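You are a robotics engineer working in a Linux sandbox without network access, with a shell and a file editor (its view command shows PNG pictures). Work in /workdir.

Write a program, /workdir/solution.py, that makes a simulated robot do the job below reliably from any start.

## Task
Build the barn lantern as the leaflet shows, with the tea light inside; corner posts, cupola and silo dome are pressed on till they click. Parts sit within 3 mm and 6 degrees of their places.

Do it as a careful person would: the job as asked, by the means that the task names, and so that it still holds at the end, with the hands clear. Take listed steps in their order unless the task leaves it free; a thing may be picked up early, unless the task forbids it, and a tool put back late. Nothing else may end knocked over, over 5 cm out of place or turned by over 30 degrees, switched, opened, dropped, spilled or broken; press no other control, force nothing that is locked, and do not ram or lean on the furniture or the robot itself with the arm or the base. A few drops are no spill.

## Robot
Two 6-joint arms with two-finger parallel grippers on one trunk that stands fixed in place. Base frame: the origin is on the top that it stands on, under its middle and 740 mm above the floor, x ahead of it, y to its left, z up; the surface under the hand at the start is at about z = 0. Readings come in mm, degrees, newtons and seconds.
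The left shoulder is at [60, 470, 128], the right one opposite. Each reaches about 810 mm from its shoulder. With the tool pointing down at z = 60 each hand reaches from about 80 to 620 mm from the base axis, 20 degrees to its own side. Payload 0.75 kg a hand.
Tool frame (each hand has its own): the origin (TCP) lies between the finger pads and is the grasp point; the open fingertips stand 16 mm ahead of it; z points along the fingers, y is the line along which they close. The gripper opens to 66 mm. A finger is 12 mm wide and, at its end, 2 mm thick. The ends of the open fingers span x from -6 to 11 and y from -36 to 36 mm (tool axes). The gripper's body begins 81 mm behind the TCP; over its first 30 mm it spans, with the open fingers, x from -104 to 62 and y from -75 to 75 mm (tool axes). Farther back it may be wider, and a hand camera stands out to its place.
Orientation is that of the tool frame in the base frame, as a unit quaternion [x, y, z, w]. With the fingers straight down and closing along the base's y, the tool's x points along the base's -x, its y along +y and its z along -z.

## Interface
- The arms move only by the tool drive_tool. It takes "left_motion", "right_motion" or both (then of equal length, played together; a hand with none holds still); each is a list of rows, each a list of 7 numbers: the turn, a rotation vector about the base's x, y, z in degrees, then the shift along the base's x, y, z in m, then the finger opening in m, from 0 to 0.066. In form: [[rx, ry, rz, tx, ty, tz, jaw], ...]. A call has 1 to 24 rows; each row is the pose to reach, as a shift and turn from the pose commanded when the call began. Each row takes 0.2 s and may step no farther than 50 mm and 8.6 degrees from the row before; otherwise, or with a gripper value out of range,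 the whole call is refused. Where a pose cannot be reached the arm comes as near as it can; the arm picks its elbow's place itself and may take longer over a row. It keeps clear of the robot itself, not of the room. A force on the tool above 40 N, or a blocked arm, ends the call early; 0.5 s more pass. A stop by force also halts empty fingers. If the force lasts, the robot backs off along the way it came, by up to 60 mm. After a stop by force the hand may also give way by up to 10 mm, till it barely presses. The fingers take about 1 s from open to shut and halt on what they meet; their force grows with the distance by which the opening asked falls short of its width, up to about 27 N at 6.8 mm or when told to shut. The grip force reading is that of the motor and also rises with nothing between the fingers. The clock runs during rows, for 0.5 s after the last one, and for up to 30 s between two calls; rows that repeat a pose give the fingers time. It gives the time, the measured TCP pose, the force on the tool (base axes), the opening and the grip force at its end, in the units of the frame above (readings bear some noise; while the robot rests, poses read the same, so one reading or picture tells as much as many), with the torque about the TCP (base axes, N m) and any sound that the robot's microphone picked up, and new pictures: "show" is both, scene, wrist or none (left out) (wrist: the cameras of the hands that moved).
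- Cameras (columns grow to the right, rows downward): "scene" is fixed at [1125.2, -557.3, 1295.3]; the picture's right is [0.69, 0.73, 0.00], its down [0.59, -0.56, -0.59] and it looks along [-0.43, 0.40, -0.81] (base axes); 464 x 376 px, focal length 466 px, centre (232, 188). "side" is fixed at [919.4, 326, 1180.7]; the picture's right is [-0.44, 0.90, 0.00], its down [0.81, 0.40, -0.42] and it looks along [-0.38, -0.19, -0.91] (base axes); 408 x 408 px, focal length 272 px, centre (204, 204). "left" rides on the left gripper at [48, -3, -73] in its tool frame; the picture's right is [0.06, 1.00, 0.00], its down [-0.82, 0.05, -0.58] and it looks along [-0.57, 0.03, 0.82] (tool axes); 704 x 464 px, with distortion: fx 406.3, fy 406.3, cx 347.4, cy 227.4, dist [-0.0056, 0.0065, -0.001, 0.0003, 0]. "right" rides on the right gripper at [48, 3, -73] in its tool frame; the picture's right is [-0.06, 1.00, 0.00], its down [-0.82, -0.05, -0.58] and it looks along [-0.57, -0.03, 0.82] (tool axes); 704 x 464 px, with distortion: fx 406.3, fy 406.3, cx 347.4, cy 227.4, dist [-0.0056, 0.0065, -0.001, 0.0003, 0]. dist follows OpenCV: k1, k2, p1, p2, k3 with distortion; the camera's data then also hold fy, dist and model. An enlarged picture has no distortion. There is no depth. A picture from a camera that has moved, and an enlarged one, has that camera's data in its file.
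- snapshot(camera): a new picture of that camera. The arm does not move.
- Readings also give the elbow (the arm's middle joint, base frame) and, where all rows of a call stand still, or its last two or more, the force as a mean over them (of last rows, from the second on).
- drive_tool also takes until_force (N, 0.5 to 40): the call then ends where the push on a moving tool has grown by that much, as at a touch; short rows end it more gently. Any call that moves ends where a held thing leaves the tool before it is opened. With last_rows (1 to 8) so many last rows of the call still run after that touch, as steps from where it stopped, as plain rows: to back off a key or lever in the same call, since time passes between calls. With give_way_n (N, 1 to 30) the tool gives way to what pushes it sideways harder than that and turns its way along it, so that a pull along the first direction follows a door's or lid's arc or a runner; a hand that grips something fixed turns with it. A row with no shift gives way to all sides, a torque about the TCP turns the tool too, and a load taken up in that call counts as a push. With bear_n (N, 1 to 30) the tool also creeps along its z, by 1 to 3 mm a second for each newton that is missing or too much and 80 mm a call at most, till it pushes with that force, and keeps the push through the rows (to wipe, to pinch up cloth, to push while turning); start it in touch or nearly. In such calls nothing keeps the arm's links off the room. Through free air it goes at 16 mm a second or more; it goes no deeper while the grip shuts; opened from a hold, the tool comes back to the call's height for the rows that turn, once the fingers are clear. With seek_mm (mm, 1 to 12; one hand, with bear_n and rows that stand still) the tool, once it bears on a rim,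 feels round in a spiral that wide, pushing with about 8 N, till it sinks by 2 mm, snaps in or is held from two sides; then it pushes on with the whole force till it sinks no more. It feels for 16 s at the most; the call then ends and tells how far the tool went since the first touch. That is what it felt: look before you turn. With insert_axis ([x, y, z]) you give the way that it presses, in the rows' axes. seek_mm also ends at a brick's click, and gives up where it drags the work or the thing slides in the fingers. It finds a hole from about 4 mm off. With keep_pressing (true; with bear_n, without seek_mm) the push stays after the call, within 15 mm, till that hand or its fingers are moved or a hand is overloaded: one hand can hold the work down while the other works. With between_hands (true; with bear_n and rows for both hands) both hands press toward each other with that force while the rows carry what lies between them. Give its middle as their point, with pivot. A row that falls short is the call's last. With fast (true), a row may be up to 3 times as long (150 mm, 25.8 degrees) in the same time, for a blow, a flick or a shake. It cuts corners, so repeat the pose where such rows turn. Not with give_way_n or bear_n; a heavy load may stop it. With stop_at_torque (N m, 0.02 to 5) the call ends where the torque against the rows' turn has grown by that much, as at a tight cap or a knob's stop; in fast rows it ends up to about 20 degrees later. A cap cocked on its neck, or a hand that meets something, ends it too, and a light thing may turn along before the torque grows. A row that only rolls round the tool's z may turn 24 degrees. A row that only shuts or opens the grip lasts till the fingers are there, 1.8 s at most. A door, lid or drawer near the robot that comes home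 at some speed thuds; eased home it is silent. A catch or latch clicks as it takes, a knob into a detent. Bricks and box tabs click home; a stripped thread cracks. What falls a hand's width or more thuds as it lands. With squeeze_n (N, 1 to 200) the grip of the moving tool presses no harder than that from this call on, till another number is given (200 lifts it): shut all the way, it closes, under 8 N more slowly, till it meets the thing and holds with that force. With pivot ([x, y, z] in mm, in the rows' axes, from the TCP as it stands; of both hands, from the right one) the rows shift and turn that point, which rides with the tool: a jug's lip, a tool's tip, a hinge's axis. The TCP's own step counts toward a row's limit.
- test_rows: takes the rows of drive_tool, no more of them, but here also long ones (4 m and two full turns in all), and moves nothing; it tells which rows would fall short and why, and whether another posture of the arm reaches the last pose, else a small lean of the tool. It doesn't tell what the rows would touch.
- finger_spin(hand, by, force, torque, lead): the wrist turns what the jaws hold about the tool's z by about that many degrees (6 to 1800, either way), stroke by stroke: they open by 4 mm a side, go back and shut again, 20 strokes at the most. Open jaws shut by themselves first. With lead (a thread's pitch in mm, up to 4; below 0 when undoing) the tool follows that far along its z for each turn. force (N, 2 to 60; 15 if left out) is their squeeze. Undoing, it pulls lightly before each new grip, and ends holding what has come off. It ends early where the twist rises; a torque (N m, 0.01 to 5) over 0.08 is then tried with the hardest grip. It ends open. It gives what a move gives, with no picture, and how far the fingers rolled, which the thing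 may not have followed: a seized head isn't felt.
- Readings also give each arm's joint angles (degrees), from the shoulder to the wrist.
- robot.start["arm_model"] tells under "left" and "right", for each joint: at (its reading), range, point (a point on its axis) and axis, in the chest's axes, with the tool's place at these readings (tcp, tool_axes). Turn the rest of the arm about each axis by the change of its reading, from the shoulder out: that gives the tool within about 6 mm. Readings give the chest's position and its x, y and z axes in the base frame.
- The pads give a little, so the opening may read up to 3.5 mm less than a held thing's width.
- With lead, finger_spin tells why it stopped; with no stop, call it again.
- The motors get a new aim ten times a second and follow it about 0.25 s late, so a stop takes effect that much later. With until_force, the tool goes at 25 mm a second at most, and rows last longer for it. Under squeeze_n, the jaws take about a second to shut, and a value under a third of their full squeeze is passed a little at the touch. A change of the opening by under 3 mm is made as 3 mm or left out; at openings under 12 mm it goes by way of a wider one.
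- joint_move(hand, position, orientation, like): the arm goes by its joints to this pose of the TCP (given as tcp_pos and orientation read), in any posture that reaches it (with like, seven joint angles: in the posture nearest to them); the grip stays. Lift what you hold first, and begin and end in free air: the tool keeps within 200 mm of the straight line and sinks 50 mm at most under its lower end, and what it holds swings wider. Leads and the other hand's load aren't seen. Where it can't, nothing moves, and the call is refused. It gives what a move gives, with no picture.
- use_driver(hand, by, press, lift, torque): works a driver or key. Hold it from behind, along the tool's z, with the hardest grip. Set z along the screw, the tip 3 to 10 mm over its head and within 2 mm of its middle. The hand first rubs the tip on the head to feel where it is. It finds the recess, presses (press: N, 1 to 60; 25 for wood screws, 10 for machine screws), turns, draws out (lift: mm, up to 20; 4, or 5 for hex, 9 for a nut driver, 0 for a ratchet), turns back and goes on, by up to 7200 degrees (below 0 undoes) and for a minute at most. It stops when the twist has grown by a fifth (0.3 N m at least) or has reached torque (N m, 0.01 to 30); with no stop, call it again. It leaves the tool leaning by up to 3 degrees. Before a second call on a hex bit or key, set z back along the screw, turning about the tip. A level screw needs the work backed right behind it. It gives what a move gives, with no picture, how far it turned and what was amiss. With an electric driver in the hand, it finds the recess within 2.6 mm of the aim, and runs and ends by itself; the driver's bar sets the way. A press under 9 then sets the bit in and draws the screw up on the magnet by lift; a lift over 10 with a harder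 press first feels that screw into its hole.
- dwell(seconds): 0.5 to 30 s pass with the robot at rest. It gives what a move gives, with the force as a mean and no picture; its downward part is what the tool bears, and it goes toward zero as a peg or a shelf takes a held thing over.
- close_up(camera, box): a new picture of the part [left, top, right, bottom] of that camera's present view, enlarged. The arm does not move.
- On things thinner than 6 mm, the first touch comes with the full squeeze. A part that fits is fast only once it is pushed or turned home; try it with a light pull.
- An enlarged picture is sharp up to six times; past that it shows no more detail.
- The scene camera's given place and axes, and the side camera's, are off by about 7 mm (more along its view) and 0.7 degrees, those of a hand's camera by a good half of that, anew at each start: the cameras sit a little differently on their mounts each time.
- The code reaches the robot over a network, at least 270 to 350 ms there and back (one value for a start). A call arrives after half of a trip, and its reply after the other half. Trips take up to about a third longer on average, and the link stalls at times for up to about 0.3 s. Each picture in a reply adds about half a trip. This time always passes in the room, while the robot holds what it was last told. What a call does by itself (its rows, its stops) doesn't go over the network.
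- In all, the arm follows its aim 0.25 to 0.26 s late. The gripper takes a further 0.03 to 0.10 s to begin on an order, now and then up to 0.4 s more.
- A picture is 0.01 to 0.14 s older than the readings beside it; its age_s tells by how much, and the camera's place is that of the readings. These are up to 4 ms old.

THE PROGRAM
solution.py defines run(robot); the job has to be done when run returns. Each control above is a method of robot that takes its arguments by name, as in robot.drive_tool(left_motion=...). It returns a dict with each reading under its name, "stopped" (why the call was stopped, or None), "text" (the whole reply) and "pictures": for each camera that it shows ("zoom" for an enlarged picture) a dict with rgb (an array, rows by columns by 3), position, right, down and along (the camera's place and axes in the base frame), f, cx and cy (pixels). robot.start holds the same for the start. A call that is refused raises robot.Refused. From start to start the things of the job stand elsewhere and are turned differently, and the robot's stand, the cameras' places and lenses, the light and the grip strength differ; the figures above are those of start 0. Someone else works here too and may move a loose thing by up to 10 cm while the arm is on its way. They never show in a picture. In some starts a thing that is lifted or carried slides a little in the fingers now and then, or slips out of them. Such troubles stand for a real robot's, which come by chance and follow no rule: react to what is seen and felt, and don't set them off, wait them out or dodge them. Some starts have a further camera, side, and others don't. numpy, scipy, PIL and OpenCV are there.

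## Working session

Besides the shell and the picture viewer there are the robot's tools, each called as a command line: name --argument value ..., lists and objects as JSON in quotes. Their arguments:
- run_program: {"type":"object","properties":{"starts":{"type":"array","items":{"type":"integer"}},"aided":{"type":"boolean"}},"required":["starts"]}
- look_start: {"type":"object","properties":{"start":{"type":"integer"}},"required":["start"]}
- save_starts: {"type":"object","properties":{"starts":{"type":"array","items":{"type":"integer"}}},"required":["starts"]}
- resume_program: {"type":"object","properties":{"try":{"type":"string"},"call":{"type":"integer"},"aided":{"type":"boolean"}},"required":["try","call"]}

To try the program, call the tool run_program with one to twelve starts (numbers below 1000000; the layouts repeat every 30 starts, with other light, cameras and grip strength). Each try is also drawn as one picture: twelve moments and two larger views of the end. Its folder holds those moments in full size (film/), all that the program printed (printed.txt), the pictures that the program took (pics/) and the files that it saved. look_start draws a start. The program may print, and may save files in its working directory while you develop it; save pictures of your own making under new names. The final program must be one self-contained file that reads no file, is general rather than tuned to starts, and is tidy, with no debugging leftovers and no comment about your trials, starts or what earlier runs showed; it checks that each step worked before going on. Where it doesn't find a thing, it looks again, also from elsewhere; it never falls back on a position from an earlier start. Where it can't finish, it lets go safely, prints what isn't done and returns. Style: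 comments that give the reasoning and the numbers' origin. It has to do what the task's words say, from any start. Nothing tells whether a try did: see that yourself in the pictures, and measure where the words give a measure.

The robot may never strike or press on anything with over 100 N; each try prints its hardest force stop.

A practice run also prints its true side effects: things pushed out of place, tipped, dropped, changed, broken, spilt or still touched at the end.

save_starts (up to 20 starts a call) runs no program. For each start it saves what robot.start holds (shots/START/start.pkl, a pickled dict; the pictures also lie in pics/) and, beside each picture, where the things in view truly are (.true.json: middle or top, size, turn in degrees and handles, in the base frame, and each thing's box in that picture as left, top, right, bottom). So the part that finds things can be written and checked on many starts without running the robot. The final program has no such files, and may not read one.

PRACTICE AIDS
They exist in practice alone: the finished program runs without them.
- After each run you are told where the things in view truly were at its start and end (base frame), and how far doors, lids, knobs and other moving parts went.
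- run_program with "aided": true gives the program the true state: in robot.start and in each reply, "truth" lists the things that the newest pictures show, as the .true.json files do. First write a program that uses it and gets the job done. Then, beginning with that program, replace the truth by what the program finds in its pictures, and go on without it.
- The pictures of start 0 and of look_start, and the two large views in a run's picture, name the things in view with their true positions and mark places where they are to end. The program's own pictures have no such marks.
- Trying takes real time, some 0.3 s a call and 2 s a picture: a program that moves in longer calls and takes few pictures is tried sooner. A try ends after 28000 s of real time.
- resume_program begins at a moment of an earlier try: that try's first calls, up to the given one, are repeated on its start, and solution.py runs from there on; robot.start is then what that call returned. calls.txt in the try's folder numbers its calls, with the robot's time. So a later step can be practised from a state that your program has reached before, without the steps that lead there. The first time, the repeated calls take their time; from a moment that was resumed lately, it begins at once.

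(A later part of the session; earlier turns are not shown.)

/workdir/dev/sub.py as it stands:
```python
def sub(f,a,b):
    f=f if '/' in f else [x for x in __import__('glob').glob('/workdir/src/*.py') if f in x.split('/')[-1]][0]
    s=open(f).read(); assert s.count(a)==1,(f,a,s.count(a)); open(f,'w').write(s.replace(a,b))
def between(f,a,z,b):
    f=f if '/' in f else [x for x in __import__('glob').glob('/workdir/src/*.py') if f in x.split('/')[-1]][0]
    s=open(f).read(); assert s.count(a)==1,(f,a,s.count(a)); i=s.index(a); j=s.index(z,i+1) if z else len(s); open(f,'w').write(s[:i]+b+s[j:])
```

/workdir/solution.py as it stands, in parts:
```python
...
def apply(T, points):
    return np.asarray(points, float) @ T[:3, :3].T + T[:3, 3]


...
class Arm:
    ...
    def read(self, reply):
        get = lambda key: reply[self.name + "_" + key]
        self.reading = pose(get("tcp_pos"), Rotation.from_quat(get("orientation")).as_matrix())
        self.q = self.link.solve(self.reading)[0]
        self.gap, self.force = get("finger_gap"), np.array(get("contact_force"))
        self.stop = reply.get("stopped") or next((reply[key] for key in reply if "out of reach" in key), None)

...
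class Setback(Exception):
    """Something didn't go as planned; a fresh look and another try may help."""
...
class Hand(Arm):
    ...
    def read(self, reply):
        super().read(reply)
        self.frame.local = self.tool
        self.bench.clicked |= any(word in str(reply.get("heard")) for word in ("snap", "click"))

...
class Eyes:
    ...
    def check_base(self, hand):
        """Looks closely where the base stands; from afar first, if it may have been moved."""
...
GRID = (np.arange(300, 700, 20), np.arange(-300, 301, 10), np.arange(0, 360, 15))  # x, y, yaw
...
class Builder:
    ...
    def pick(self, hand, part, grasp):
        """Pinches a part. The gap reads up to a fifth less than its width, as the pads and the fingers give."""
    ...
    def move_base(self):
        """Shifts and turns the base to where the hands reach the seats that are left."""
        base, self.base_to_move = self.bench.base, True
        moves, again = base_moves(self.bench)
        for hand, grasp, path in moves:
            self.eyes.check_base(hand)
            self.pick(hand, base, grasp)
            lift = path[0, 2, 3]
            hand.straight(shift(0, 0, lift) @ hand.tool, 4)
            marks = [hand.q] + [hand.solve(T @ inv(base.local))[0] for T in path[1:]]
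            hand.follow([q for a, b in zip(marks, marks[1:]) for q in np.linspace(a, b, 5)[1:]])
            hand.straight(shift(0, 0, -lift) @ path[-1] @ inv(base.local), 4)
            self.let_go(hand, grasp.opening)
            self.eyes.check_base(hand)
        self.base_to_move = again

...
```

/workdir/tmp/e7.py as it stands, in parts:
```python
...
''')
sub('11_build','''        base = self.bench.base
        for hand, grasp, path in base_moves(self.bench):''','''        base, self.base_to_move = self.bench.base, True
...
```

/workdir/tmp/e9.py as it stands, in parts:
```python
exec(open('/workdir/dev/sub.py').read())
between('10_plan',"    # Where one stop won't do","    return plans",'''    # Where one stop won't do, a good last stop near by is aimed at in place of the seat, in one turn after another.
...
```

```bash
cd /workdir && cat src/10_plan.py
```

```text
# ----------------------------------------------------------------------------
# Planning. Pointing straight down, a hand barely reaches the middle of the table, so it pinches
# a part at a slant that suits both the place where it lies and its seat.
# ----------------------------------------------------------------------------

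APPROACH = 45.0   # the fingers come from so far back along their own line
HOVER = 14.0      # a part arrives so far above the mouth of its seat
LIFT = 22.0       # enough to draw a part out of its holder, or to swing the base over a tray's edge
AWKWARD = 3.0     # the cost of a slant of 43 degrees at both ends; worth looking for another way
HOPELESS = 9.0

# The part goes to seat.world @ spin, which for the finished lantern is the same as seat.world.
# There the fingers open to release.
Plan = collections.namedtuple("Plan", "cost hand part seat grasp spin release", defaults=[None] * 3)


def effort(hand, T, lift):
    """The cost of working at these tool poses, drawing back from them and lifting from them."""
    tilt = np.degrees(np.arccos(np.clip(-T[..., 2, 2], -1, 1)))
    lean = np.degrees(np.arcsin(np.clip(T[..., 2, 1], -1, 1)))
    strain = hand.strain(np.array([T, shift(0, 0, lift) @ T, T @ shift(0, 0, -APPROACH)])).max(0)
    return (tilt / 35) ** 2 + (lean / 20) ** 2 + strain


def crowding(gap):
    """The cost of passing things so closely. Poses are good to about 2 mm, and the shapes have 1 to spare."""
    return np.inf if gap < -1 else (max(12 - gap, 0) / 8) ** 2 + max(2 - gap, 0)


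def crowding_at(hand, part, at, grasp, lift):
    """The cost of how closely the hand comes to things at a part with pose at, behind and above it.

    Also returns the fingers' opening, which in a tight spot leaves them only 4.5 mm on each side.
    """
    T, flats = at @ grasp.tool, [body for body in hand.bench.flats() if body is not part]
    # The fingertips have to come close to the part, and to what it stands on. The height of that is known
    # well, but its edges only to 3 mm.
    near = [Frame(at, None, part.shape)] + [Frame(shift(0, 0, -3) @ body.world, None, body.shape, 3) for body in flats]

    def cost(opening):
        least = 2 + 4 * separation(gripper(Frame(T), opening), near, 3)
        coming = [(T @ shift(0, 0, -back), opening) for back in (0, APPROACH, APPROACH / 2)]
        for P, gap in *coming, (T, grasp.width), (shift(0, 0, lift) @ T, grasp.width):
            if crowding(least + hand.bench.daring) < HOPELESS:
                least = min(least, hand.clearance(hand.solve(P)[0], gap, [part, hand.other, *flats], 12))
        return crowding(least + hand.bench.daring)

    usual = cost(grasp.opening), grasp.opening
    return usual if usual[0] < 1 else min(usual, (1 + cost(grasp.width + 9), grasp.width + 9))


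def best_grasp(hand, part, start, seat):
    """The cheapest way for this hand to take the part at pose start and to put it into the seat."""
    kind = part.kind
    ends = (start, LIFT), (seat.world, seat.entry + HOVER)
    costs = np.array([effort(hand, at @ kind.tools, lift) for at, lift in ends])
    openings = {}
    while True:  # clearances take long to work out, so only the favourites are checked
        sums = costs.min(2).sum(0) + kind.costs
        row = sums.argmin()
        take, put = costs[:, row].argmin(1)
        if sums[row] >= HOPELESS:
            return Plan(HOPELESS, hand, part, seat)
        doubts = {(0, row, take), (1, row, put)} - set(openings)
        if not doubts:
            grasp = kind.grasp(row, take)._replace(opening=openings[0, row, take])
            return Plan(sums[row], hand, part, seat, grasp, kind.spins[put - take], openings[1, row, put])
        with hand.bench.expecting(seat.earlier):
            for end, _, way in doubts:
                at, lift = ends[end]
                cost, openings[end, row, way] = crowding_at(hand, part, at, kind.grasp(row, way), lift)
                costs[end, row, way] += cost


def cheapest(plans):
    return min(plans, key=lambda plan: plan.cost)


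def best_plan(bench, part, start, seat):
    return cheapest(best_grasp(hand, part, start, seat) for hand in bench.hands)


def next_plan(bench, seats):
    """Shares out the parts among one step's empty seats, and returns the plan to do first."""
    parts = [part for part in bench.loose() if part.known and part.name in [seat.name for seat in seats]]
    plans = [[part.name == seat.name and best_plan(bench, part, part.world, seat) for seat in seats] for part in parts]
    pairs = linear_sum_assignment([[plan.cost ** 2 if plan else 1e4 for plan in row] for row in plans])
    chosen = [plans[i][j] for i, j in zip(*pairs)]
    chosen = [plan for plan in chosen if plan.cost < AWKWARD] or [cheapest(chosen)]

    def hindered(plan):
        with bench.expecting(seat for seat in seats if seat is not plan.seat):
            return best_grasp(plan.hand, plan.part, plan.part.world, plan.seat).cost

    return max(chosen, key=hindered)  # first the one that the others would be most in the way of


def best_press(bench, part):
    """The hand and its pose on the part that suit best to press it home with the fingertips."""
    height, gap = part.kind.clicks
    # Slanted fingertips, 10 mm wide, touch with their lower corner.
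    touches = [turn("y", 180 - slant) @ shift(-PAD[0] - 4 * np.sign(slant), 0, -16) for slant in steps(40, 5)]
    tools = np.array([spin @ flat(0, 0, height, 45) @ touch for spin in part.kind.spins for touch in touches])
    ways = []
    for hand in bench.hands:
        costs = effort(hand, part.world @ tools, LIFT)
        ways += [(costs[i] + crowding(hand.clearance(hand.solve(part.world @ tools[i])[0], gap, [part, hand.other])),
                  hand, Grasp(tools[i], 0, gap)) for i in np.argsort(costs)[:40] if costs[i] < HOPELESS]
    cost, *best = min(ways, key=lambda way: way[0], default=[HOPELESS])
    if cost >= HOPELESS:
        raise Setback(f"no hand can press the {part.name} on")
    return best


def sweep(points, poses, things):
    """For each pose, how near the points of a body in that pose come to the things."""
    least, middle = np.full(len(poses), 30.0), points.mean(0)
    radius = np.linalg.norm(points - middle, axis=1).max()
    for thing in things:
        T = inv(thing.world) @ poses
        near = np.flatnonzero(thing.shape.distance(T[:, :3, :3] @ middle + T[:, :3, 3]) < radius + least)
        for some in np.array_split(near, len(near) * len(points) // 10000 + 1):  # in portions, to spare memory
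            P = points @ np.swapaxes(T[some, :3, :3], 1, 2) + T[some, None, :3, 3]
            gaps = thing.shape.distance(P.reshape(-1, 3)).reshape(P.shape[:2]).min(1) - thing.grow
            least[some] = np.minimum(least[some], gaps)
    return least


def passes_leaflet(hand, T):
    """For many tool poses at once, whether the forearm and the hand keep clear of the leaflet."""
    leaflet, link = hand.bench.leaflet, hand.link
    q = hand.solve(T)[0] + hand.offsets
    elbow = T.copy()
    elbow[:, :3, :3] = Rotation.from_euler("ZYX", np.c_[q[:, 0], q[:, 1] + q[:, 2] - 90, q[:, 3]], True).as_matrix()
    elbow[:, :3, 3] -= link.hand * T[:, :3, 2] + link.fore * elbow[:, :3, 0]
    ridge = leaflet.shape.cloud[leaflet.shape.cloud[:, 2] > 250]
    return ((sweep(ridge, np.linalg.inv(elbow) @ leaflet.world, [Frame(np.eye(4), None, FOREARM, leaflet.grow)]) > 10)
            & (sweep(PALM.corners, T, [leaflet, hand.bench.table]) > 6))


def one_end(hand, part, at, lift):
    """For every other way of holding the part, what it costs with the part at this pose."""
    kind = part.kind
    costs, best = effort(hand, at @ kind.tools, lift), np.full(len(kind.tools), HOPELESS)
    for row in np.flatnonzero(kind.slants % 10 == 0):
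        for way in np.argsort(costs[row]):
            if costs[row, way] < min(best[row] - 0.3, 5):
                cost = costs[row, way] + crowding_at(hand, part, at, kind.grasp(row, way), lift)[0]
                best[row] = min(best[row], cost)
    return np.tile((best + kind.costs)[:, None], kind.ways)


def other_end(hand, kind, known, poses, lift):
    """Roughly the cost of a whole move whose other end is at each of many poses."""
    best = np.full(len(poses), HOPELESS)
    for row, way in sorted(zip(*np.nonzero(known < HOPELESS)), key=known.__getitem__):
        if way % (kind.ways // 12 + 1) == 0:
            worth = np.flatnonzero(known[row, way] < best - 0.2)
            T = poses[worth] @ kind.tools[row, way]
            cost = known[row, way] + effort(hand, T, lift)
            if (good := cost < best[worth] - 0.1).any():
                good[good] = passes_leaflet(hand, T[good])
                best[worth[good]] = cost[good]
    return best


def hemmed_in(bench, part, seat):
    """Whether the part will be much harder to take once the lantern has been built up to its seat."""
    least = lambda: min(one_end(hand, part, part.world, LIFT).min() for hand in bench.hands)
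    now = least()
    with bench.expecting(seat.earlier):
        return least() > now + 1.5


def free_spots(bench, part):
    """Level spots with room for the part. What lies between the trays, the leaflet and the arms is surely table."""
    radius = part.shape.radius
    table = np.vstack([apply(t.world, t.shape.corners) for t in (bench.leaflet, *bench.trays.values())]
                      + [hand.link.shoulder for hand in bench.hands])
    rim = ConvexHull(table[:, :2]).equations
    spots = lattice(np.arange(180, 720, 25), steps(550, 25), [0])
    spots = spots[(spots[:, :2] @ rim[:, :2].T + rim[:, 2]).max(1) < -radius]
    spots[:, 2] = bench.ground(spots)
    spots = spots[spots[:, 2] < YARD]
    disc = np.vstack([np.c_[circle(r), np.full(40, 7)] for r in np.arange(radius + 15, 0, -8)])
    spots = np.array([pose(spot) for spot in spots])
    spots = spots[sweep(disc, spots, [thing for thing in bench.things() if thing is not part]) > 5]
    return [S for S in spots if np.ptp(bench.ground(apply(S, 0.8 * disc))) == 0]


def detours(bench, part, seat):
    """Plans to set the part down on a free spot, from where a better grip takes it on to its seat."""
    kind = part.kind
    rests = kind.rests[0 if kind.stands else 1:3]
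    turns = [resting(kind.shape, turn("z", yaw) @ R) for R in rests for yaw in range(0, 360, 30)]
    poses = np.array([S @ R for S in free_spots(bench, part) for R in turns]).reshape(-1, 4, 4)
    legs = [np.minimum(*[other_end(hand, kind, one_end(hand, part, at, lift), poses, LIFT) for hand in bench.hands])
            for at, lift in ((part.world, LIFT), (seat.world, seat.entry + HOVER))]
    # The vane topples unless it is set down quite upright, so the other hand should be near enough to watch that.
    far = np.maximum(*[np.linalg.norm(poses[:, :3, 3] - hand.link.shoulder, axis=1) for hand in bench.hands])
    risks = np.clip((far - 800) / 80, 0, 1.5) * (part.name == "vane") * (poses[:, 2, 2] > 0.5)
    plans, rough = [], np.hypot(*np.maximum(legs, 0)) + risks
    while len(plans) < 12 and rough.min(initial=HOPELESS) < min([HOPELESS] + [plan.cost - 0.5 for plan in plans]):
        spot = Seat(part.name, None, poses[rough.argmin()], entry=LIFT - HOVER)
        there, on = best_plan(bench, part, part.world, spot), best_plan(bench, part, spot.world, seat)
        plans.append(there._replace(cost=np.hypot(max(there.cost, 0), on.cost) + risks[rough.argmin()]))
        rough[np.linalg.norm((poses - spot.world)[:, :2, 3], axis=1) < 45] = np.inf
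    return plans


def first_seat(bench, part, seat):
    """A flat hand reaches the vane's pin from few sides, so a lying vane first goes on in the turn that suits."""
    if part.name != "vane" or part.world[2, 2] > 0.5:
        return seat
    holds = (part.kind.costs < 0) & ((part.world @ part.kind.tools)[:, 0, 2, 2] < -0.7)  # by the hub, from above
    taking = {hand: one_end(hand, part, part.world, LIFT).min() for hand in bench.hands}

    def cost(perch):
        in_two = min(max(taking[hand], 0) + one_end(hand, part, perch.world, LIFT)[holds].min() for hand in bench.hands)
        return (in_two + min(best_plan(bench, part, part.world, perch).cost, in_two + 3)
                + best_plan(bench, part, perch.world, seat).cost / 2)

    return min((Seat(part.name, seat.parent, seat.home @ R, seat.earlier) for R in yawed(0, 180, 15)), key=cost)


# ----------------------------------------------------------------------------
# Where the base should stand: both arms have to reach it, and a wall or the fence
# can only be pinched at a slant within its own plane, so its turn matters too.
# ----------------------------------------------------------------------------

GRID = (np.arange(300, 700, 20), np.arange(-300, 301, 10), np.arange(0, 360, 15))  # x, y, yaw


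def outlook(bench, steps_left, stances):
    """The squared cost of each of these steps, with the base at each stance."""
    def cost(part, seat):
        kind, best = part.kind, []
        for hand in bench.hands:
            # What can stand on the table can make a detour, and is then taken at any moderate slant.
            known = np.minimum(taking[part, hand], 2 + (kind.slants[:, None] / 30) ** 2 if kind.stands else HOPELESS)
            for row, way in zip(*np.nonzero(known < AWKWARD + 2)) if kind.ways < Kind.ROUND else ():
                grasp = kind.grasp(row, way)
                fingers = gripper(Frame(seat.world @ grasp.tool), grasp.opening)
                known[row, way] += crowding(separation(fingers, seat.earlier, 12))
            best.append(other_end(hand, kind, known, stances @ inv(bench.base.world) @ seat.world, seat.entry + HOVER))
        return np.minimum(*best) ** 2

    costs, taking = np.zeros((len(steps_left), len(stances))), {}
    for k, step in enumerate(steps_left):
        for name in sorted({seat.name for seat in step}):
            seats = [seat for seat in step if seat.name == name]
            parts = [part for part in bench.loose(name) if part.known]
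            taking.update({(p, hand): one_end(hand, p, p.world, LIFT) for p in parts for hand in bench.hands})
            table = [[cost(part, seat) for seat in seats] for part in parts]
            costs[k] += np.min([sum(row[j] for row, j in zip(table, order))
                                for order in itertools.permutations(range(len(seats)))], axis=0)
        for part, _ in taking:  # by the next step these have left their places
            part.known = False
    for part, _ in taking:
        part.known = True
    return costs


def base_moves(bench):
    """The moves that bring the base to its best stance for now: for each the hand, the grasp and the base's path.

    Also tells whether it should be moved again before some later step.
    """
    base, cells = bench.base, lattice(*GRID)
    here = np.r_[base.world[:2, 3], yaw_of(base.world) % 360]
    start = np.abs(cells - here).sum(1).argmin()
    stances = np.array([flat(x, y, 0, yaw) for x, y, yaw in cells + here - cells[start]])
    others = [thing for thing in bench.things() if thing not in bench.lantern()]
    sole = np.vstack([lattice(steps(98, 7), [-68, 68], [4]), lattice([-98, 98], steps(68, 6.8), [4]),
                      lattice(steps(75, 25), steps(50, 25), [4])])
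    clear = lambda height, things, margin: sweep(sole + height * UP, stances, things) > margin
    parts = [thing for thing in others if thing in bench.parts]
    lies = (clear(0, others, 4) & clear(0, parts, 16) & clear(12, parts, 16)) | (np.arange(len(cells)) == start)
    # While it is empty it may be lifted over the trays' edges; later it is only slid.
    swings = clear(LIFT - 4, others, 8) & clear(LIFT, parts, 16) if len(bench.lantern()) == 1 else lies
    free = np.flatnonzero(lies | swings)
    stances, lies, start, n = stances[free], lies[free], np.searchsorted(free, start), len(free)
    spots = np.c_[cells[free, :2] / (20, 10), 3.83 * np.cos(np.radians(cells[free, 2:] - (0, 90)))]
    a, b = cKDTree(spots).query_pairs(1.8, output_type="ndarray").T  # on this scale each step of the grid is 1

    # A graph with one layer for the base lying free, and one for each way of holding it. Each edge has
    # a cost, and a number of steps for which it stays open before the lantern grows into the hand's way.
    steps_left = [seats for step in bench.steps if (seats := [seat for seat in step if not seat.part])]
    holds, edges = [None], [np.zeros((0, 4))]
    for hand, row in itertools.product(bench.hands, np.flatnonzero(np.isin(base.kind.slants, steps(45, 15)))):
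        grasp = base.kind.grasp(row, 0)
        fingers, T = gripper(Frame(base.world @ grasp.tool), grasp.opening), stances @ grasp.tool
        lasts = sum(separation(fingers, [*bench.lantern()[1:], *step[0].earlier]) > 8 for step in steps_left)
        cost, q = effort(hand, T, LIFT), hand.solve(T)[0]
        if lasts and (good := cost < AWKWARD).any():
            good[good] = passes_leaflet(hand, T[good]) & (sweep(PALM.cloud[::6], T[good], others) > 15)
            joined = good[a] & good[b] & (np.abs(q[a] - q[b]).max(1) < 40)
            layer, at = n * len(holds), np.flatnonzero(good & lies)
            edges += [np.c_[at, layer + at, 0.4 + 0.15 * cost[at], np.full(len(at), lasts)],
                      np.c_[layer + a, layer + b, 0.01 * np.linalg.norm(spots[a] - spots[b], axis=1),
                            np.where(lies[a] & lies[b], lasts, 1)][joined]]
            holds.append((hand, grasp))
    edges, goal = np.vstack(edges), n * len(holds)

    def ways_on(k, ends, prices):
        """For each node the least cost of moving on to one of the ends and paying its price, and the next node."""
        i, j, weights, _ = edges[edges[:, 3] > k].T
        care = 1 + 3 * len(steps_left[k][0].earlier) ** 0.5  # the more it carries, the less gladly it is moved
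        pairs = np.r_[i, [goal] * len(ends)], np.r_[j, ends]
        graph = csr_matrix((np.r_[care * weights, prices], pairs), (goal + 1, goal + 1))
        return dijkstra(graph, directed=False, indices=goal, return_predecessors=True)

    near = np.flatnonzero(np.isfinite(ways_on(0, [start], [1])[0][:n]))
    costs, rest = outlook(bench, steps_left, stances[near]) + 1, np.zeros(n)
    for k in reversed(range(len(costs))):
        rest, onward = ways_on(k, near, costs[k] + rest[near])
    nodes = [start]
    while onward[nodes[-1]] != goal:
        nodes.append(onward[nodes[-1]])
    runs = [(holds[layer], np.array(list(run)) % n) for layer, run in itertools.groupby(nodes, lambda node: node // n)]
    moves = [(*hold, shift(0, 0, 0 if lies[run].all() else LIFT) @ stances[run]) for hold, run in runs if hold]
    return moves, rest[nodes[-1]] < costs[:, near == nodes[-1]].sum() - 0.1
```

```bash
cd /workdir && cat src/09_eyes.py
```

```text
# ----------------------------------------------------------------------------
# Finding things, and finding out where the cameras and hands truly are
# ----------------------------------------------------------------------------

SURE = 0.68                                   # agreement of a true match; chance reaches about 0.55
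LIKELY, CERTAIN = 0.75, 0.85
LEVEL = (15, 15, 0.01, 0.01, 0.01, 5)         # the play of what lies flat on the table
LOOSE = (5, 5, 3, 8, 8, 15)                   # the play of a part, which may lean on a tray's edge
SEATED = (1, 1, 1, 1.5, 1.5, 1.5)
HELD = (3, 1.5, 3, 4, 10, 4)                  # in the tool's axes; a part swivels most about the closing line


def around(centre, reach, step, heights=(0,)):
    return lattice(centre[0] + steps(reach[0], step), centre[1] + steps(reach[1], step), heights)


def yawed(middle, reach, step):
    return [turn("z", middle + yaw) for yaw in steps(reach, step)]


class Eyes:
    def __init__(self, robot, bench):
        self.bench, self.ready = bench, False
        self.scene = Camera(robot, "scene", Frame(camera_pose(robot.start["pictures"]["scene"])))
        self.lookouts = [self.scene.lens.eye]
        self.laden = {}  # a tray is easiest to know together with what stands in it
        for side, tray in bench.trays.items():
            members = [(tray.shape, np.eye(4))] + [(KIT[name].shape, T) for name, T in tray_layout(side)]
            self.laden[tray] = Frame(np.eye(4), tray, joined(members))

    def overview(self, point=None, half=0.0):
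        return View(self.scene.take(point, half), self.scene.lens.camera, self.bench.screens())

    def visit(self, hand, point, distances=(300, 380), elevations=(45, 60, 75), liking=lambda q, eyes: 0):
        """Takes the hand to where it sees the point. Tells whether it found such a place."""
        q, cost, eyes = hand.viewpoints(point, distances, elevations)
        order = np.argsort(cost + np.abs((q - hand.q) / hand.PACE).max(1) / 40 - liking(q, eyes)) if len(q) else []
        free = (q[i] for i in order if hand.clearance(q[i], 66, enough=20) >= 20)
        for path in filter(None, map(hand.route, itertools.islice(free, 12))):
            with hand.trying(hand.place(path[-1])):
                hand.follow(path)
            if hand.jaw < 66:
                hand.fingers(66)
            return True
        return False

    def survey(self, centre, reach):
        """Views of a stretch of the table, from the hand on that side and from the scene camera."""
        hand, earlier, views = self.bench.free_hand(centre), cKDTree(self.lookouts), []

        def liking(q, eyes):  # steep, near, and from elsewhere than in earlier surveys
            return (3 * unit(eyes - point)[:, 2] - np.linalg.norm(eyes - point, axis=1) / 200
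                    + np.minimum(earlier.query(eyes)[0], 120) / 60)

        hand.other.park()
        for k, x in enumerate(centre[0] + np.linspace(-1, 1, int(reach[0] // 80) + 1) * 0.62 * reach[0]):
            for y in (centre[1] + np.linspace(-1, 1, max(int(reach[1] // 110), 2)) * 0.45 * reach[1])[::(-1) ** k]:
                point = np.array([x, y, 20])
                views += hand.look() if self.visit(hand, point, liking=liking) else []
        self.lookouts += [view.eye for view in views]
        hand.park()
        return views + [self.overview(np.r_[centre[:2], 20], max(reach))]

    def find_fixtures(self):
        """Finds the base, the trays and the leaflet in the scene camera's picture."""
        bench, view = self.bench, self.overview()
        for thing, centre, reach, turns in (
                (bench.base, (510, 0), (200, 300), yawed(0, 180, 7.5)),
                (bench.leaflet, (290, 0), (150, 250), yawed(0, 33, 3)),
                *[(tray, (500, 290 * side), (180, 250), yawed(0, 36, 4)) for side, tray in bench.trays.items()]):
            body, matches = self.laden.get(thing, thing), []
            for hint in search([view], body, turns, around(centre, reach, 7), LEVEL, [], 6, 250):
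                closer = self.overview(apply(hint.pose, body.shape.middle), 1.2 * body.shape.radius)
                matches += search([closer], body, yawed(yaw_of(hint.pose), 6, 2), around(hint.pose[:2, 3], (21, 21), 3),
                                  LEVEL, [], 2.5, tries=2)[:1]
                if matches[-1].agreement > SURE:
                    break
            thing.local, thing.known = max(matches, key=lambda match: match.sharpness).pose, True

    def fit_mount(self, hand, pictures):
        """A hand camera sits up to 12 mm off its told place; its own open fingers show where."""
        pair = joined((finger.shape, finger.local) for finger in gripper(None, hand.gap)[:2])
        pair.middle = PAD
        # In the mean of several pictures, the fingers stand dark against a blur.
        grey = np.mean([picture["rgb"] for picture in pictures], axis=(0, 3))
        level = cv2.threshold(np.uint8(grey), 0, 255, cv2.THRESH_OTSU)[0]
        shadow = View(dict(pictures[0], rgb=np.dstack([np.clip(grey - level, -20, 15)] * 3)), Frame(hand.told_mount))
        match = search([shadow], Frame(np.eye(4), None, pair), [shift(0, 0, z) for z in steps(18, 2)],
                       around((0, 0), (14, 12), 1), (5, 5, 5, 0.4, 0.4, 0.4), [], 1.2)[0]
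        return inv(match.pose) @ hand.told_mount

    def sight_base(self, hand, seen):
        """Looks at the base from a posture unlike those before. Returns the view and the camera's pose on the base."""
        base = self.bench.base
        if seen:
            liking = lambda q, eyes: np.linalg.norm((q[:, None] - seen) / (15, 20, 25, 40, 30, 60), axis=2).min(1)
        else:
            liking = lambda q, eyes: 3 * unit(eyes - base.middle)[:, 2]
        self.visit(hand, base.middle, (220, 300, 380)[len(seen) < 3:], (35, 50, 65, 80), liking)
        view, reach = hand.look()[0], 100 if len(seen) < 2 else 60
        places = around(base.world[:2, 3], (reach, reach), 4, (-16, 0, 16))
        match = search([view], base, yawed(yaw_of(base.world), 9, 3), places, (20, 20, 20, 4, 4, 4),
                       self.bench.things(), 3.5, 250, 2)[0]
        return view, inv(match.pose) @ view.camera.world if match.agreement > SURE else None

    def solve_arms(self, sightings, mounts):
        """Joint offsets, foot poses, camera turns and the base's pose that explain all sightings best."""
        base, hands = self.bench.base, self.bench.hands
        spread, start = np.tile([1.5, 2, 2, 3, 3, 3, 5, 5, 2, 0.5, 0.5, 0.3, 0.3, 0.3], 2), base.local

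        def misses(x):
            base.local = start @ flat(x[-3], x[-2], 0, x[-1])
            for hand, v in zip(hands, (x[:-3] * spread).reshape(2, -1)):
                foot = pose(hand.link.shoulder)
                hand.offsets, hand.root = v[:6], foot @ twist(np.r_[v[6:11], 0]) @ inv(foot)
                hand.mount.local = pose(PAD) @ twist(np.r_[0, 0, 0, v[11:]]) @ pose(-PAD) @ mounts[hand]
                hand.frame.local = hand.tool
            errors = np.array([untwist(inv(base.local) @ hand.place(q) @ hand.mount.local @ inv(camera))
                               for hand, q, camera in sightings]) / (0.4, 0.4, 0.4, 0.2, 0.2, 0.12)
            # Gear play puts a posture off now and then; such a sighting counts for little.
            errors /= (1 + (errors ** 2).mean(1, keepdims=True) / 4) ** 0.3
            return np.r_[errors.ravel(), x[:-3]]

        self.unknowns = least_squares(misses, np.r_[self.unknowns[:-3], 0, 0, 0], xtol=1e-4, max_nfev=25).x
        return np.abs(misses(self.unknowns)[:-len(spread)]).reshape(-1, 6).max(1)

    def calibrate(self):
        """The hands are some degrees from where they are read; views of the base tell by how much."""
        bench, base, camera = self.bench, self.bench.base, self.scene.lens.camera
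        for hand in bench.hands:
            hand.fingers(66)
        mounts, sightings = {hand: self.fit_mount(hand, [hand.camera.take()]) for hand in bench.hands}, []
        self.unknowns, as_seen = np.zeros(31), base.middle
        for hand in sorted(bench.hands, key=lambda hand: np.linalg.norm(hand.link.shoulder - base.middle)):
            seen, pictures, first = [], [], len(sightings)
            while len(sightings) < first + 9:
                if len(seen) == 16:
                    raise Setback(f"the {hand.name} hand doesn't see the base")
                view, sighting = self.sight_base(hand, seen)
                seen.append(hand.q)
                pictures.append(view.picture)
                if sighting is not None:
                    sightings.append((hand, hand.q, sighting))
                    mounts[hand], before = self.fit_mount(hand, pictures), base.world
                    misses = self.solve_arms(sightings, mounts)
                    for thing in bench.leaflet, *bench.trays.values():  # the scene camera erred alike on these
                        thing.local = base.world @ inv(before) @ thing.local
            hand.park()
            if np.median(misses[first:]) > 3:
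                raise Setback(f"the {hand.name} hand's views of the base don't agree")
        told = camera.local
        swing = np.degrees(np.cross(unit(as_seen - told[:3, 3]), unit(base.middle - told[:3, 3])))
        camera.local = pose(told[:3, 3], (twist(np.r_[0, 0, 0, swing]) @ told)[:3, :3])
        if agreement(fit([self.overview(base.middle, 130)], [base], {camera: (7, 7, 15, 0.7, 0.7, 0.7)},
                         bench.things(), (6, 3, 1.5)), base) < SURE:
            raise Setback("the cameras don't agree on where the base stands")

    def locate(self, part, views, centre, reach, ruled_out=()):
        """Seeks a part in these views, in every way that it can lie. Returns the agreement; 0 if not found."""
        kind, others = part.kind, [thing for thing in self.bench.things() if thing is not part]
        places = around(centre, reach, 4 if kind.shape.radius > 45 else 3)
        raised = places + self.bench.ground(places)[:, None] * UP
        # It may sit in a holder or in a seat, which the shapes have no holes for.
        homes = [tray.world @ T for side, tray in self.bench.trays.items() for name, T in tray_layout(side)
                 if name == part.name] + [seat.world for seat in self.bench.next_seats() if seat.name == part.name]
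        matches = [search(views, part, [T], np.zeros((1, 3)), SEATED, others, 1.5)[0] for T in homes]
        taken = [other.middle for other in others if other.name == part.name] + list(ruled_out)
        anew = lambda match: all(np.linalg.norm(apply(match.pose, kind.shape.middle) - at) > 8 for at in taken)
        leaning = [(turn("y", 18), places)] * (kind.ways == Kind.ROUND)  # with one side on a tray's edge
        if kind.hue:  # it is sought where most views show its colour, then where any does, then everywhere
            rounds = [(0.45, CERTAIN), (0.01, CERTAIN), (0, LIKELY)]
        else:         # the dome's outline is much the same whichever way it lies, so a near search tries them all
            rounds = [(0, CERTAIN if max(reach) > 150 else 1)]
        for (share, enough), (R, spots) in itertools.product(rounds, [(R, raised) for R in kind.rests] + leaning):
            if any(match.agreement > enough for match in filter(anew, matches)):
                break
            ways = kind.ways if abs(R[2, 2]) > 0.99 else 1
            yaws = np.arange(0, 360 / ways, max(5, min(15, 320 // kind.shape.radius)))
            turns = [resting(kind.shape, turn("z", yaw) @ R) for yaw in yaws]
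            if share:
                spots = spots[coloured(views, spots + apply(turns[0], kind.shape.middle), kind.hue, share, others)]
            if len(spots):
                matches += [match for match in search(views, part, turns, spots, LOOSE, others, 2.5, 200)
                            if separation([Frame(match.pose, None, kind.shape)], others) > -4.5]
        best = max(filter(anew, matches), key=lambda match: match.sharpness * match.agreement, default=None)
        part.known = bool(best and best.agreement > SURE)
        if part.known:
            part.put(best.pose)
        return best.agreement if part.known else 0.0

    def take_stock(self):
        """Finds everything on the table."""
        bench, camera = self.bench, self.scene.lens.camera
        camera.local = camera_pose(self.scene.lens.picture)
        with bench.keeping_high():
            bench.leaflet.grow = 40  # before the calibration, a hand may be that far off
            bench.park()
            self.find_fixtures()
            self.calibrate()
            self.find_fixtures()
            bench.leaflet.grow = 20
            views = sum((self.survey(tray.middle - (45, 0, 0), (250, 220)) for tray in bench.trays.values()), [])
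        bench.leaflet.grow, self.ready = 8, True
        fixtures = [bench.base, bench.leaflet, *self.laden.values()]
        free = dict.fromkeys([bench.base, bench.leaflet, *bench.trays.values()], LEVEL)
        fit(views, fixtures, {**free, **cameras_of(views), camera: (5, 5, 10, 0.3, 0.3, 0.3)}, fixtures, (4, 2, 1))
        for side, tray in bench.trays.items():
            for name, holder in tray_layout(side):
                part = next(part for part in bench.loose(name) if not part.known)
                share, part.local = refit(views, part, tray.world @ holder, SEATED, bench.things(), (2.5, 1))
                part.known = share > SURE
        unsure = [part for part in sorted(bench.parts, key=lambda part: -part.shape.radius)
                  if not part.known and self.locate(part, views, (470, 0), (280, 620)) < CERTAIN]
        for part in sorted(unsure, key=lambda part: part.known):
            with contextlib.suppress(Setback):  # it is sought again when it is needed
                if not (part.known and self.check_part(bench.free_hand(part.middle), part)):
                    self.seek(part)

    def close_looks(self, hand, bodies, count=2, elevations=(20, 35, 50, 65)):
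        """Whole and enlarged views of these bodies, from where they are hidden least and from unlike sides."""
        points = np.vstack([apply(b.world, b.shape.cloud[::len(b.shape.cloud) // 25]) for b in bodies])
        centre = (points.min(0) + points.max(0)) / 2
        hiders = [thing for thing in self.bench.things() if thing not in bodies] + hand.other.bodies()[:5]
        views = []

        def liking(q, eyes):
            spots, index = np.unique(eyes.round(1), axis=0, return_inverse=True)
            shown = unhidden(np.tile(points, (len(spots), 1)), np.repeat(spots, len(points), 0), hiders)
            shown = shown.reshape(len(spots), -1).mean(1)
            across = [np.linalg.norm(np.cross(unit(spots - centre), unit(view.eye - centre)), axis=1) for view in views]
            across = np.min(across, axis=0) if views else 0
            return (5 * shown / max(shown.max(), 0.1) + 4 * across
                    - np.linalg.norm(spots - centre, axis=1) / 200 - 2 * unit(spots - centre)[:, 2] ** 4)[index.ravel()]

        for _ in range(count):
            if self.visit(hand, centre, (180, 240, 320, 400), elevations, liking):
                views += self.look_at(hand, bodies)
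        return views

    def inspect(self, hand, bodies):
        """Close looks from this hand, or else from the other one, or at least from the scene camera."""
        for looker in hand, hand.other:
            if not looker.load:
                looker.other.park()
                if views := self.close_looks(looker, bodies, elevations=(30, 45, 60, 75)):
                    return views
        return [self.overview(bodies[0].middle, 130)]

    def look_at(self, hand, bodies):
        corners = np.vstack([apply(body.world, body.shape.corners) for body in bodies])
        centre = (corners.min(0) + corners.max(0)) / 2
        return hand.look(centre, (1000, np.linalg.norm(corners - centre, axis=1).max() + 8))

    def take_aim(self, views, part):
        """Sets the place of a hand's camera right by the part that it shows. Tells whether the part may be there."""
        camera, others = views[0].camera, [thing for thing in self.bench.things() if thing is not part]
        shifts = around((0, 0), (7, 7), 0.5) @ camera.world[:3, :3].T
        off = shifts[scan(views, part, part.world, shifts, 0.6, others).argmax()]
        camera.parent.put(pose(-off) @ camera.parent.world)
        return not refuted(fit(views, [part], cameras_of(views), others, (3, 1.2, 0.6)), part, below=0.5)

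    def find_lantern(self, views, reach, yaw):
        """Seeks the base with all that stands on it, within so many mm and degrees. Tells whether it is found."""
        base, lantern = self.bench.base, self.bench.lantern()
        whole = Frame(base.world, None, joined((thing.shape, inv(base.world) @ thing.world) for thing in lantern))
        match = search(views, whole, yawed(yaw_of(base.world), yaw, 3), around(base.middle, (reach, reach), 4), LEVEL,
                       [thing for thing in self.bench.things() if thing not in lantern], 3, tries=3)[0]
        if match.agreement > SURE:
            base.put(match.pose)
        return match.agreement > SURE

    def check_base(self, hand):
        """Looks closely where the base stands; from afar first, if it may have been moved."""
        bench, base = self.bench, self.bench.base
        if base.doubted:
            bench.park()
            self.find_lantern([self.overview(base.middle, 260)], 130, 180)
        views = self.inspect(hand, bench.lantern())
        base.doubted = not (self.find_lantern(views, 20, 12) or self.find_lantern(views, 130, 180))
        if base.doubted:
            raise Setback("the base is not to be seen")

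    def gauge(self, views, part, seat=None):
        """Measures a part near where it is believed to be. Tells whether it is seen.

        With a seat, the lantern is fitted along with it, so that the cameras' errors cancel between them.
        """
        bench, holder, free = self.bench, part.parent, cameras_of(views)
        lantern = bench.lantern() if seat and seat.parent else []
        if lantern:
            free.update({**dict.fromkeys(seat.parent.chain(), SEATED), bench.base: np.divide(LEVEL, 5)})
        centre = holder.world @ pose(PAD) if holder else pose(part.middle)

        def trial(T):
            before, pivot = {frame: frame.local for frame in (part, *free)}, Frame(centre)
            part.put(T, pivot)
            report = fit(views, [part, *lantern], {pivot: HELD if holder else LOOSE, **free}, bench.things(),
                         (5, 2.5, 1.2, 0.6))
            part.put(part.world, holder)
            after = {frame: frame.local for frame in before}
            for frame in before:
                frame.local = before[frame]
            return report, after

        report, poses = trial(part.world)
        if refuted(report, *lantern, below=SURE):
            bench.base.doubted = not self.find_lantern(views, 20, 12)
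            if bench.base.doubted:
                raise Setback("the base is no longer where it was")
            report, poses = trial(part.world)
        if agreement(report, part) < CERTAIN:  # it may have slid and swivelled, in the fingers or on the table
            plane = centre @ turn("x", 90 if holder else 0)
            swivels = yawed(0, 25, 5) + [turn("x", skew) for skew in (-15, -10, -5, 5, 10, 15) if holder]
            turns = [plane @ R @ inv(plane) @ part.world for R in swivels]
            places = around((0, 0), (14, 14), 2) @ plane[:3, :3].T
            other = trial(search(views, part, turns, places, SEATED, bench.things(), 2, tries=3)[0].pose)
            if agreement(other[0], part) > agreement(report, part) + 0.04:
                report, poses = other
        seen = agreement(report, part) > SURE
        for frame in poses if seen else ():
            frame.local = poses[frame]
        return seen

    def check_part(self, hand, part):
        """Looks closely how a loose part lies. Tells whether it is about where it was believed to be."""
        views = self.inspect(hand, [part])
        seen = self.gauge(views, part)
        if not seen and self.locate(part, views, part.middle, (21, 21)) > LIKELY:
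            seen = self.gauge(views, part)
        part.known, part.doubted = True, not seen
        if part.kind.ways == Kind.ROUND:  # turned so that one of its pinches closes level
            part.put(part.world @ turn("z", np.degrees(np.arctan2(part.world[2, 1], part.world[2, 0]))))
        return not part.doubted

    def seek(self, part):
        """Looks for a part that has fallen or been moved: around where it was last, then all over the table."""
        bench = self.bench
        stretches = [((430, y), (300, 330)) for y in sorted((-330, 330), key=lambda y: abs(y - part.middle[1]))]
        for centre, reach in [(part.middle, (130, 130))] * bool(part.known) + stretches:
            bench.park()
            with bench.keeping_high():
                views = self.survey(centre, reach)
            ruled_out = []
            while len(ruled_out) < 3 and self.locate(part, views, centre, reach, ruled_out):
                ruled_out.append(part.middle)
                if self.check_part(bench.free_hand(part.middle), part):
                    return
        part.known = part.doubted = False
        raise Setback(f"the {part.name} is not to be seen")

    def check_tray(self, tray):
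        """A tray is light and may have been pushed, with all that is on it. Returns the view of it."""
        bench, view = self.bench, self.overview(tray.middle - (30, 0, 0), 220)
        match = search([view], tray, yawed(yaw_of(tray.world), 6, 1.5), around(tray.middle, (21, 21), 3), LEVEL,
                       bench.things(), 3, tries=2)[0]
        if match.agreement > LIKELY and np.abs(apply(match.pose - tray.world, tray.shape.corners)).max() > 4:
            for part in bench.loose():
                if (np.abs(apply(inv(tray.world), part.middle)[:2]) < tray.shape.high[:2]).all():
                    part.put(match.pose @ inv(tray.world) @ part.world)
            tray.put(match.pose)
        return view

    def watch(self, views):
        """Follows what somebody has moved, lest a hand runs into it. Tells whether anything was moved."""
        bench, moved = self.bench, False
        for part in [part for part in bench.loose() if part.known and part.kind.stands]:
            before, middle = part.local, part.middle
            gone = refuted(fit(views, [part], {part: (3, 3, 3, 2, 2, 2)}, bench.things(), (4, 2)), part)
            if gone and self.locate(part, [*views, self.overview(middle, 150)], middle, (130, 130)) > LIKELY \
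                    and np.linalg.norm(part.middle - middle) > 8:
                moved = part.doubted = True
            else:
                part.local, part.known = before, True
        return moved
```

```bash
cd /workdir && python3 - <<'E'
exec(open('dev/sub.py').read())
sub('11_build','''            self.eyes.check_base(hand)
            self.pick(hand, base, grasp)
''','''            self.eyes.check_base(hand)
            if np.abs(apply(base.world - path[0], base.shape.corners)[:, :2]).max() > 25:  # over a step of the GRID
                raise Setback("the base is no longer where it was")
            self.pick(hand, base, grasp)
''')
E
cat build.sh; cat dev/hook.py | head -80; ./build.sh; awk 'length>120' solution.py | wc -l; python3 -m pyflakes solution.py 2>&1 | head; wc -l solution.py
```

```text
#!/bin/bash
# build.sh [extra dev files]  -> solution.py
cd /workdir; cat src/*.py "$@" > solution.py; python3 -c "import ast;ast.parse(open('solution.py').read())"; wc -l solution.py


# ======== dev hooks ========
import pickle,time,traceback,sys,base64,zlib,os
np.set_printoptions(precision=2,suppress=True,linewidth=200)
NAMES={'barn yard base':'base','barn rear wall':'rear wall','led tea light':'tea light','barn silo':'silo','barn door wall':'door wall','barn cupola':'cupola','picket fence':'fence','fish weather vane':'vane','barn side wall':'side wall','silo dome':'dome','barn corner post':'post','barn roof':'roof'}
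RESUME=None; STOP_AFTER=None; LINES=[]
def angle_between(a,b): return np.degrees(np.arccos(np.clip(unit(a)@unit(b),-1,1)))
def note(*a):
    LINES.append('%4d %6.1f '%(len(R.log)-1+R.n0,R.log[-1].get('clock') or R.clock)+' '.join('%.2f'%x if isinstance(x,float) else str(x) for x in a))
class Rec:
    def __init__(s,r): s.r=r; s.start=r.start; s.Refused=r.Refused; s.log=[]; s.tag=None; s.truth=[]; s.n0=0; s.clock=0; s.states={}; s.add('start',r.start,{})
    def add(s,what,r,k):
        d={a:b for a,b in r.items() if a!='pictures'}; d['pics']={c:{a:b for a,b in p.items() if a!='rgb'} for c,p in (r.get('pictures') or {}).items()}
        d.update(what=what,n=len(s.log),args=k,tag=s.tag,cam=k.get('camera'),wall=time.time(),cpu=time.process_time()); s.log.append(d)
        s.clock=r.get('clock') or s.clock
        if r.get('truth') and d['pics']: s.truth=r['truth']+[t for t in s.truth if t['name'] not in [u['name'] for u in r['truth']]]
        if len(s.log)>1:
            if r.get('stopped'): note('STOP',r['stopped'])
            for l in r.get('text','').split('\n'):
                if any(w in l.lower() for w in ('sound','click','thud','crack','heard','short')): note('TEXT',l[:200])
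        return r
    def __getattr__(s,n): return lambda **k: s.add(n,getattr(s.r,n)(**k),k)
    def save(s): pickle.dump(s.log,open('log.pkl','wb')); pickle.dump(s.states,open('states.pkl','wb')); open('notes.txt','w').write('\n'.join(LINES)+'\n')
def terr(p):
    c=[t for t in R.truth if NAMES.get(t['name'])==p.name]
    if not c: return '-'
    t=min(c,key=lambda t:np.linalg.norm(p.middle-t['centre']))
    return 'err %s tilt %.0f/%s'%((p.middle-t['centre']).round(1),angle_between(p.world[:3,2],UP),t.get('tilt'))
def overlay(name,views,seen,bodies):
    ims=[]
    for v in views:
        im=np.zeros((464,704,3),'u1'); im[:v.size[1],:v.size[0]]=v.rgb[:464,:704,::-1]
        for b in seen:
            for u in v.outline(b,bodies,6,2000)[1]: cv2.circle(im,tuple(int(round(a*16)) for a in u),12,(0,255,255) if b is seen[0] else (255,255,0),-1,cv2.LINE_AA,4)
        ims.append(im)
    if ims: cv2.imwrite('ov_%04d_%s.jpg'%(len(R.log)-1+R.n0,name.replace(' ','')),np.hstack(ims))
def wrap_method(cls,name,before=None,after=None):
    f=getattr(cls,name)
    def g(s,*a,**k):
        c=before(s,*a,**k) if before else None
        r=f(s,*a,**k)
        if after: after(s,r,c,*a,**k)
        return r
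    setattr(cls,name,g)
def rel(part,seat): return untwist(inv(seat.world)@seat.alike(part.world))
SH=[]
_agreement=agreement
def agreement(*a):
    SH.append(_agreement(*a)); return SH[-1]
def a_gauge(s,r,c,views,part,seat=None,*a,**k):
    s.share,s.tries=max(SH),len(SH)
    P=part.parent.world@pose(PAD) if part.parent else pose(part.middle)
    note('  gauge',part.name,'' if r else 'FAILED','ag',float(s.share),'v%d'%len(views),'t%d'%s.tries,'chg',untwist(inv(P)@part.world@inv(c[0])@P).round(1),terr(part),*(('seat',rel(part,seat).round(1),'base',untwist(inv(c[1])@s.bench.base.world)[[0,1,5]].round(1)) if seat else ()))
    overlay(part.name,views[1::2],[part]+(s.bench.lantern() if seat else []),s.bench.things())
wrap_method(Eyes,'gauge',lambda s,v,p,*a,**k:(p.world,s.bench.base.world,SH.clear()),a_gauge)
wrap_method(Eyes,'take_stock',None,lambda s,r,c:note('stock',*['%s:%s'%(p.name,terr(p) if p.known else 'UNKNOWN') for p in s.bench.parts if not p.known or p.kind.stands],*[(h.name,h.offsets.round(1).tolist()) for h in s.bench.hands]))
wrap_method(Eyes,'check_base',lambda s,*a:s.bench.base.world,lambda s,r,c,*a:note('  base at',s.bench.base.middle.round(),round(yaw_of(s.bench.base.world)),'chg',untwist(inv(c)@s.bench.base.world).round(1),terr(s.bench.base)))
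wrap_method(Eyes,'locate',None,lambda s,r,c,p,*a:note('  locate',p.name,r,p.middle.round(),terr(p)))
wrap_method(Builder,'pick',lambda s,h,p,g:p.world,lambda s,r,c,h,p,g:note('  picked',p.name,'gap',h.gap,'off',untwist(inv(c@g.tool@pose(PAD))@h.tool@pose(PAD))[:3].round(1)))
def b_carry(s,p): note('CARRY',p.part.name,p.hand.name,'cost',float(p.cost),'slant',round(angle_between(p.grasp.tool[:3,2],-UP)),'from',p.part.middle.round(),'to',p.seat.middle.round(),'' if p.seat.parent else 'DETOUR')
def a_carry(s,r,c,p):
    if STOP_AFTER and STOP_AFTER(s,p): raise KeyboardInterrupt
wrap_method(Builder,'carry_out',b_carry,a_carry)
TRACE=None
def tr(s,push=0): TRACE.append('(%.1f %.1f %.1f%s)'%(*(apply(s.tool,TRACE[0][1])-apply(*TRACE[0])),' p%.0f'%push if push else ''))
def b_lower(s,home,at,*a):
    global TRACE; TRACE=[(home,at)]; tr(s)
def a_lower(s,r,c,*a):
    global TRACE; T=TRACE[1:]; note('  sink','CLICK'*s.bench.clicked,*(T if len(T)<8 else T[:2]+['..%d..'%(len(T)-6)]+T[-4:]),'f%.0f'%s.force[2]); TRACE=None
def a_follow(s,r,c,path,push=0,**k):
    if TRACE: tr(s,push)
wrap_method(Hand,'sink',b_lower,a_lower); wrap_method(Arm,'follow',None,a_follow)
def state(B):
    b=B.bench; st=dict(R.start0); st['pictures']={c:{**{k:v for k,v in p.items() if k!='rgb'},'shape':np.shape(p['rgb'])} for c,p in st['pictures'].items()}; st.pop('truth',0)
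    return dict(start=st,clock=R.clock,hands=[{k:getattr(h,k) for k in ('offsets','root','learnt','aim','aim_known','jaw','q','gap')}|{'m':h.mount.local} for h in b.hands],scene=B.eyes.scene.lens.camera.local,
        things=[(t.world,t.known) for t in (b.base,b.leaflet,*b.trays.values(),*b.parts)],seats=[(b.parts.index(x.part),x.clicked) if x.part else None for x in b.seats])
def restore(B,S):
    b=B.bench; B.eyes.ready=True
    for h,d in zip(b.hands,S['hands']):
2318 solution.py
0
python3.13: No module named pyflakes
2318 solution.py
```

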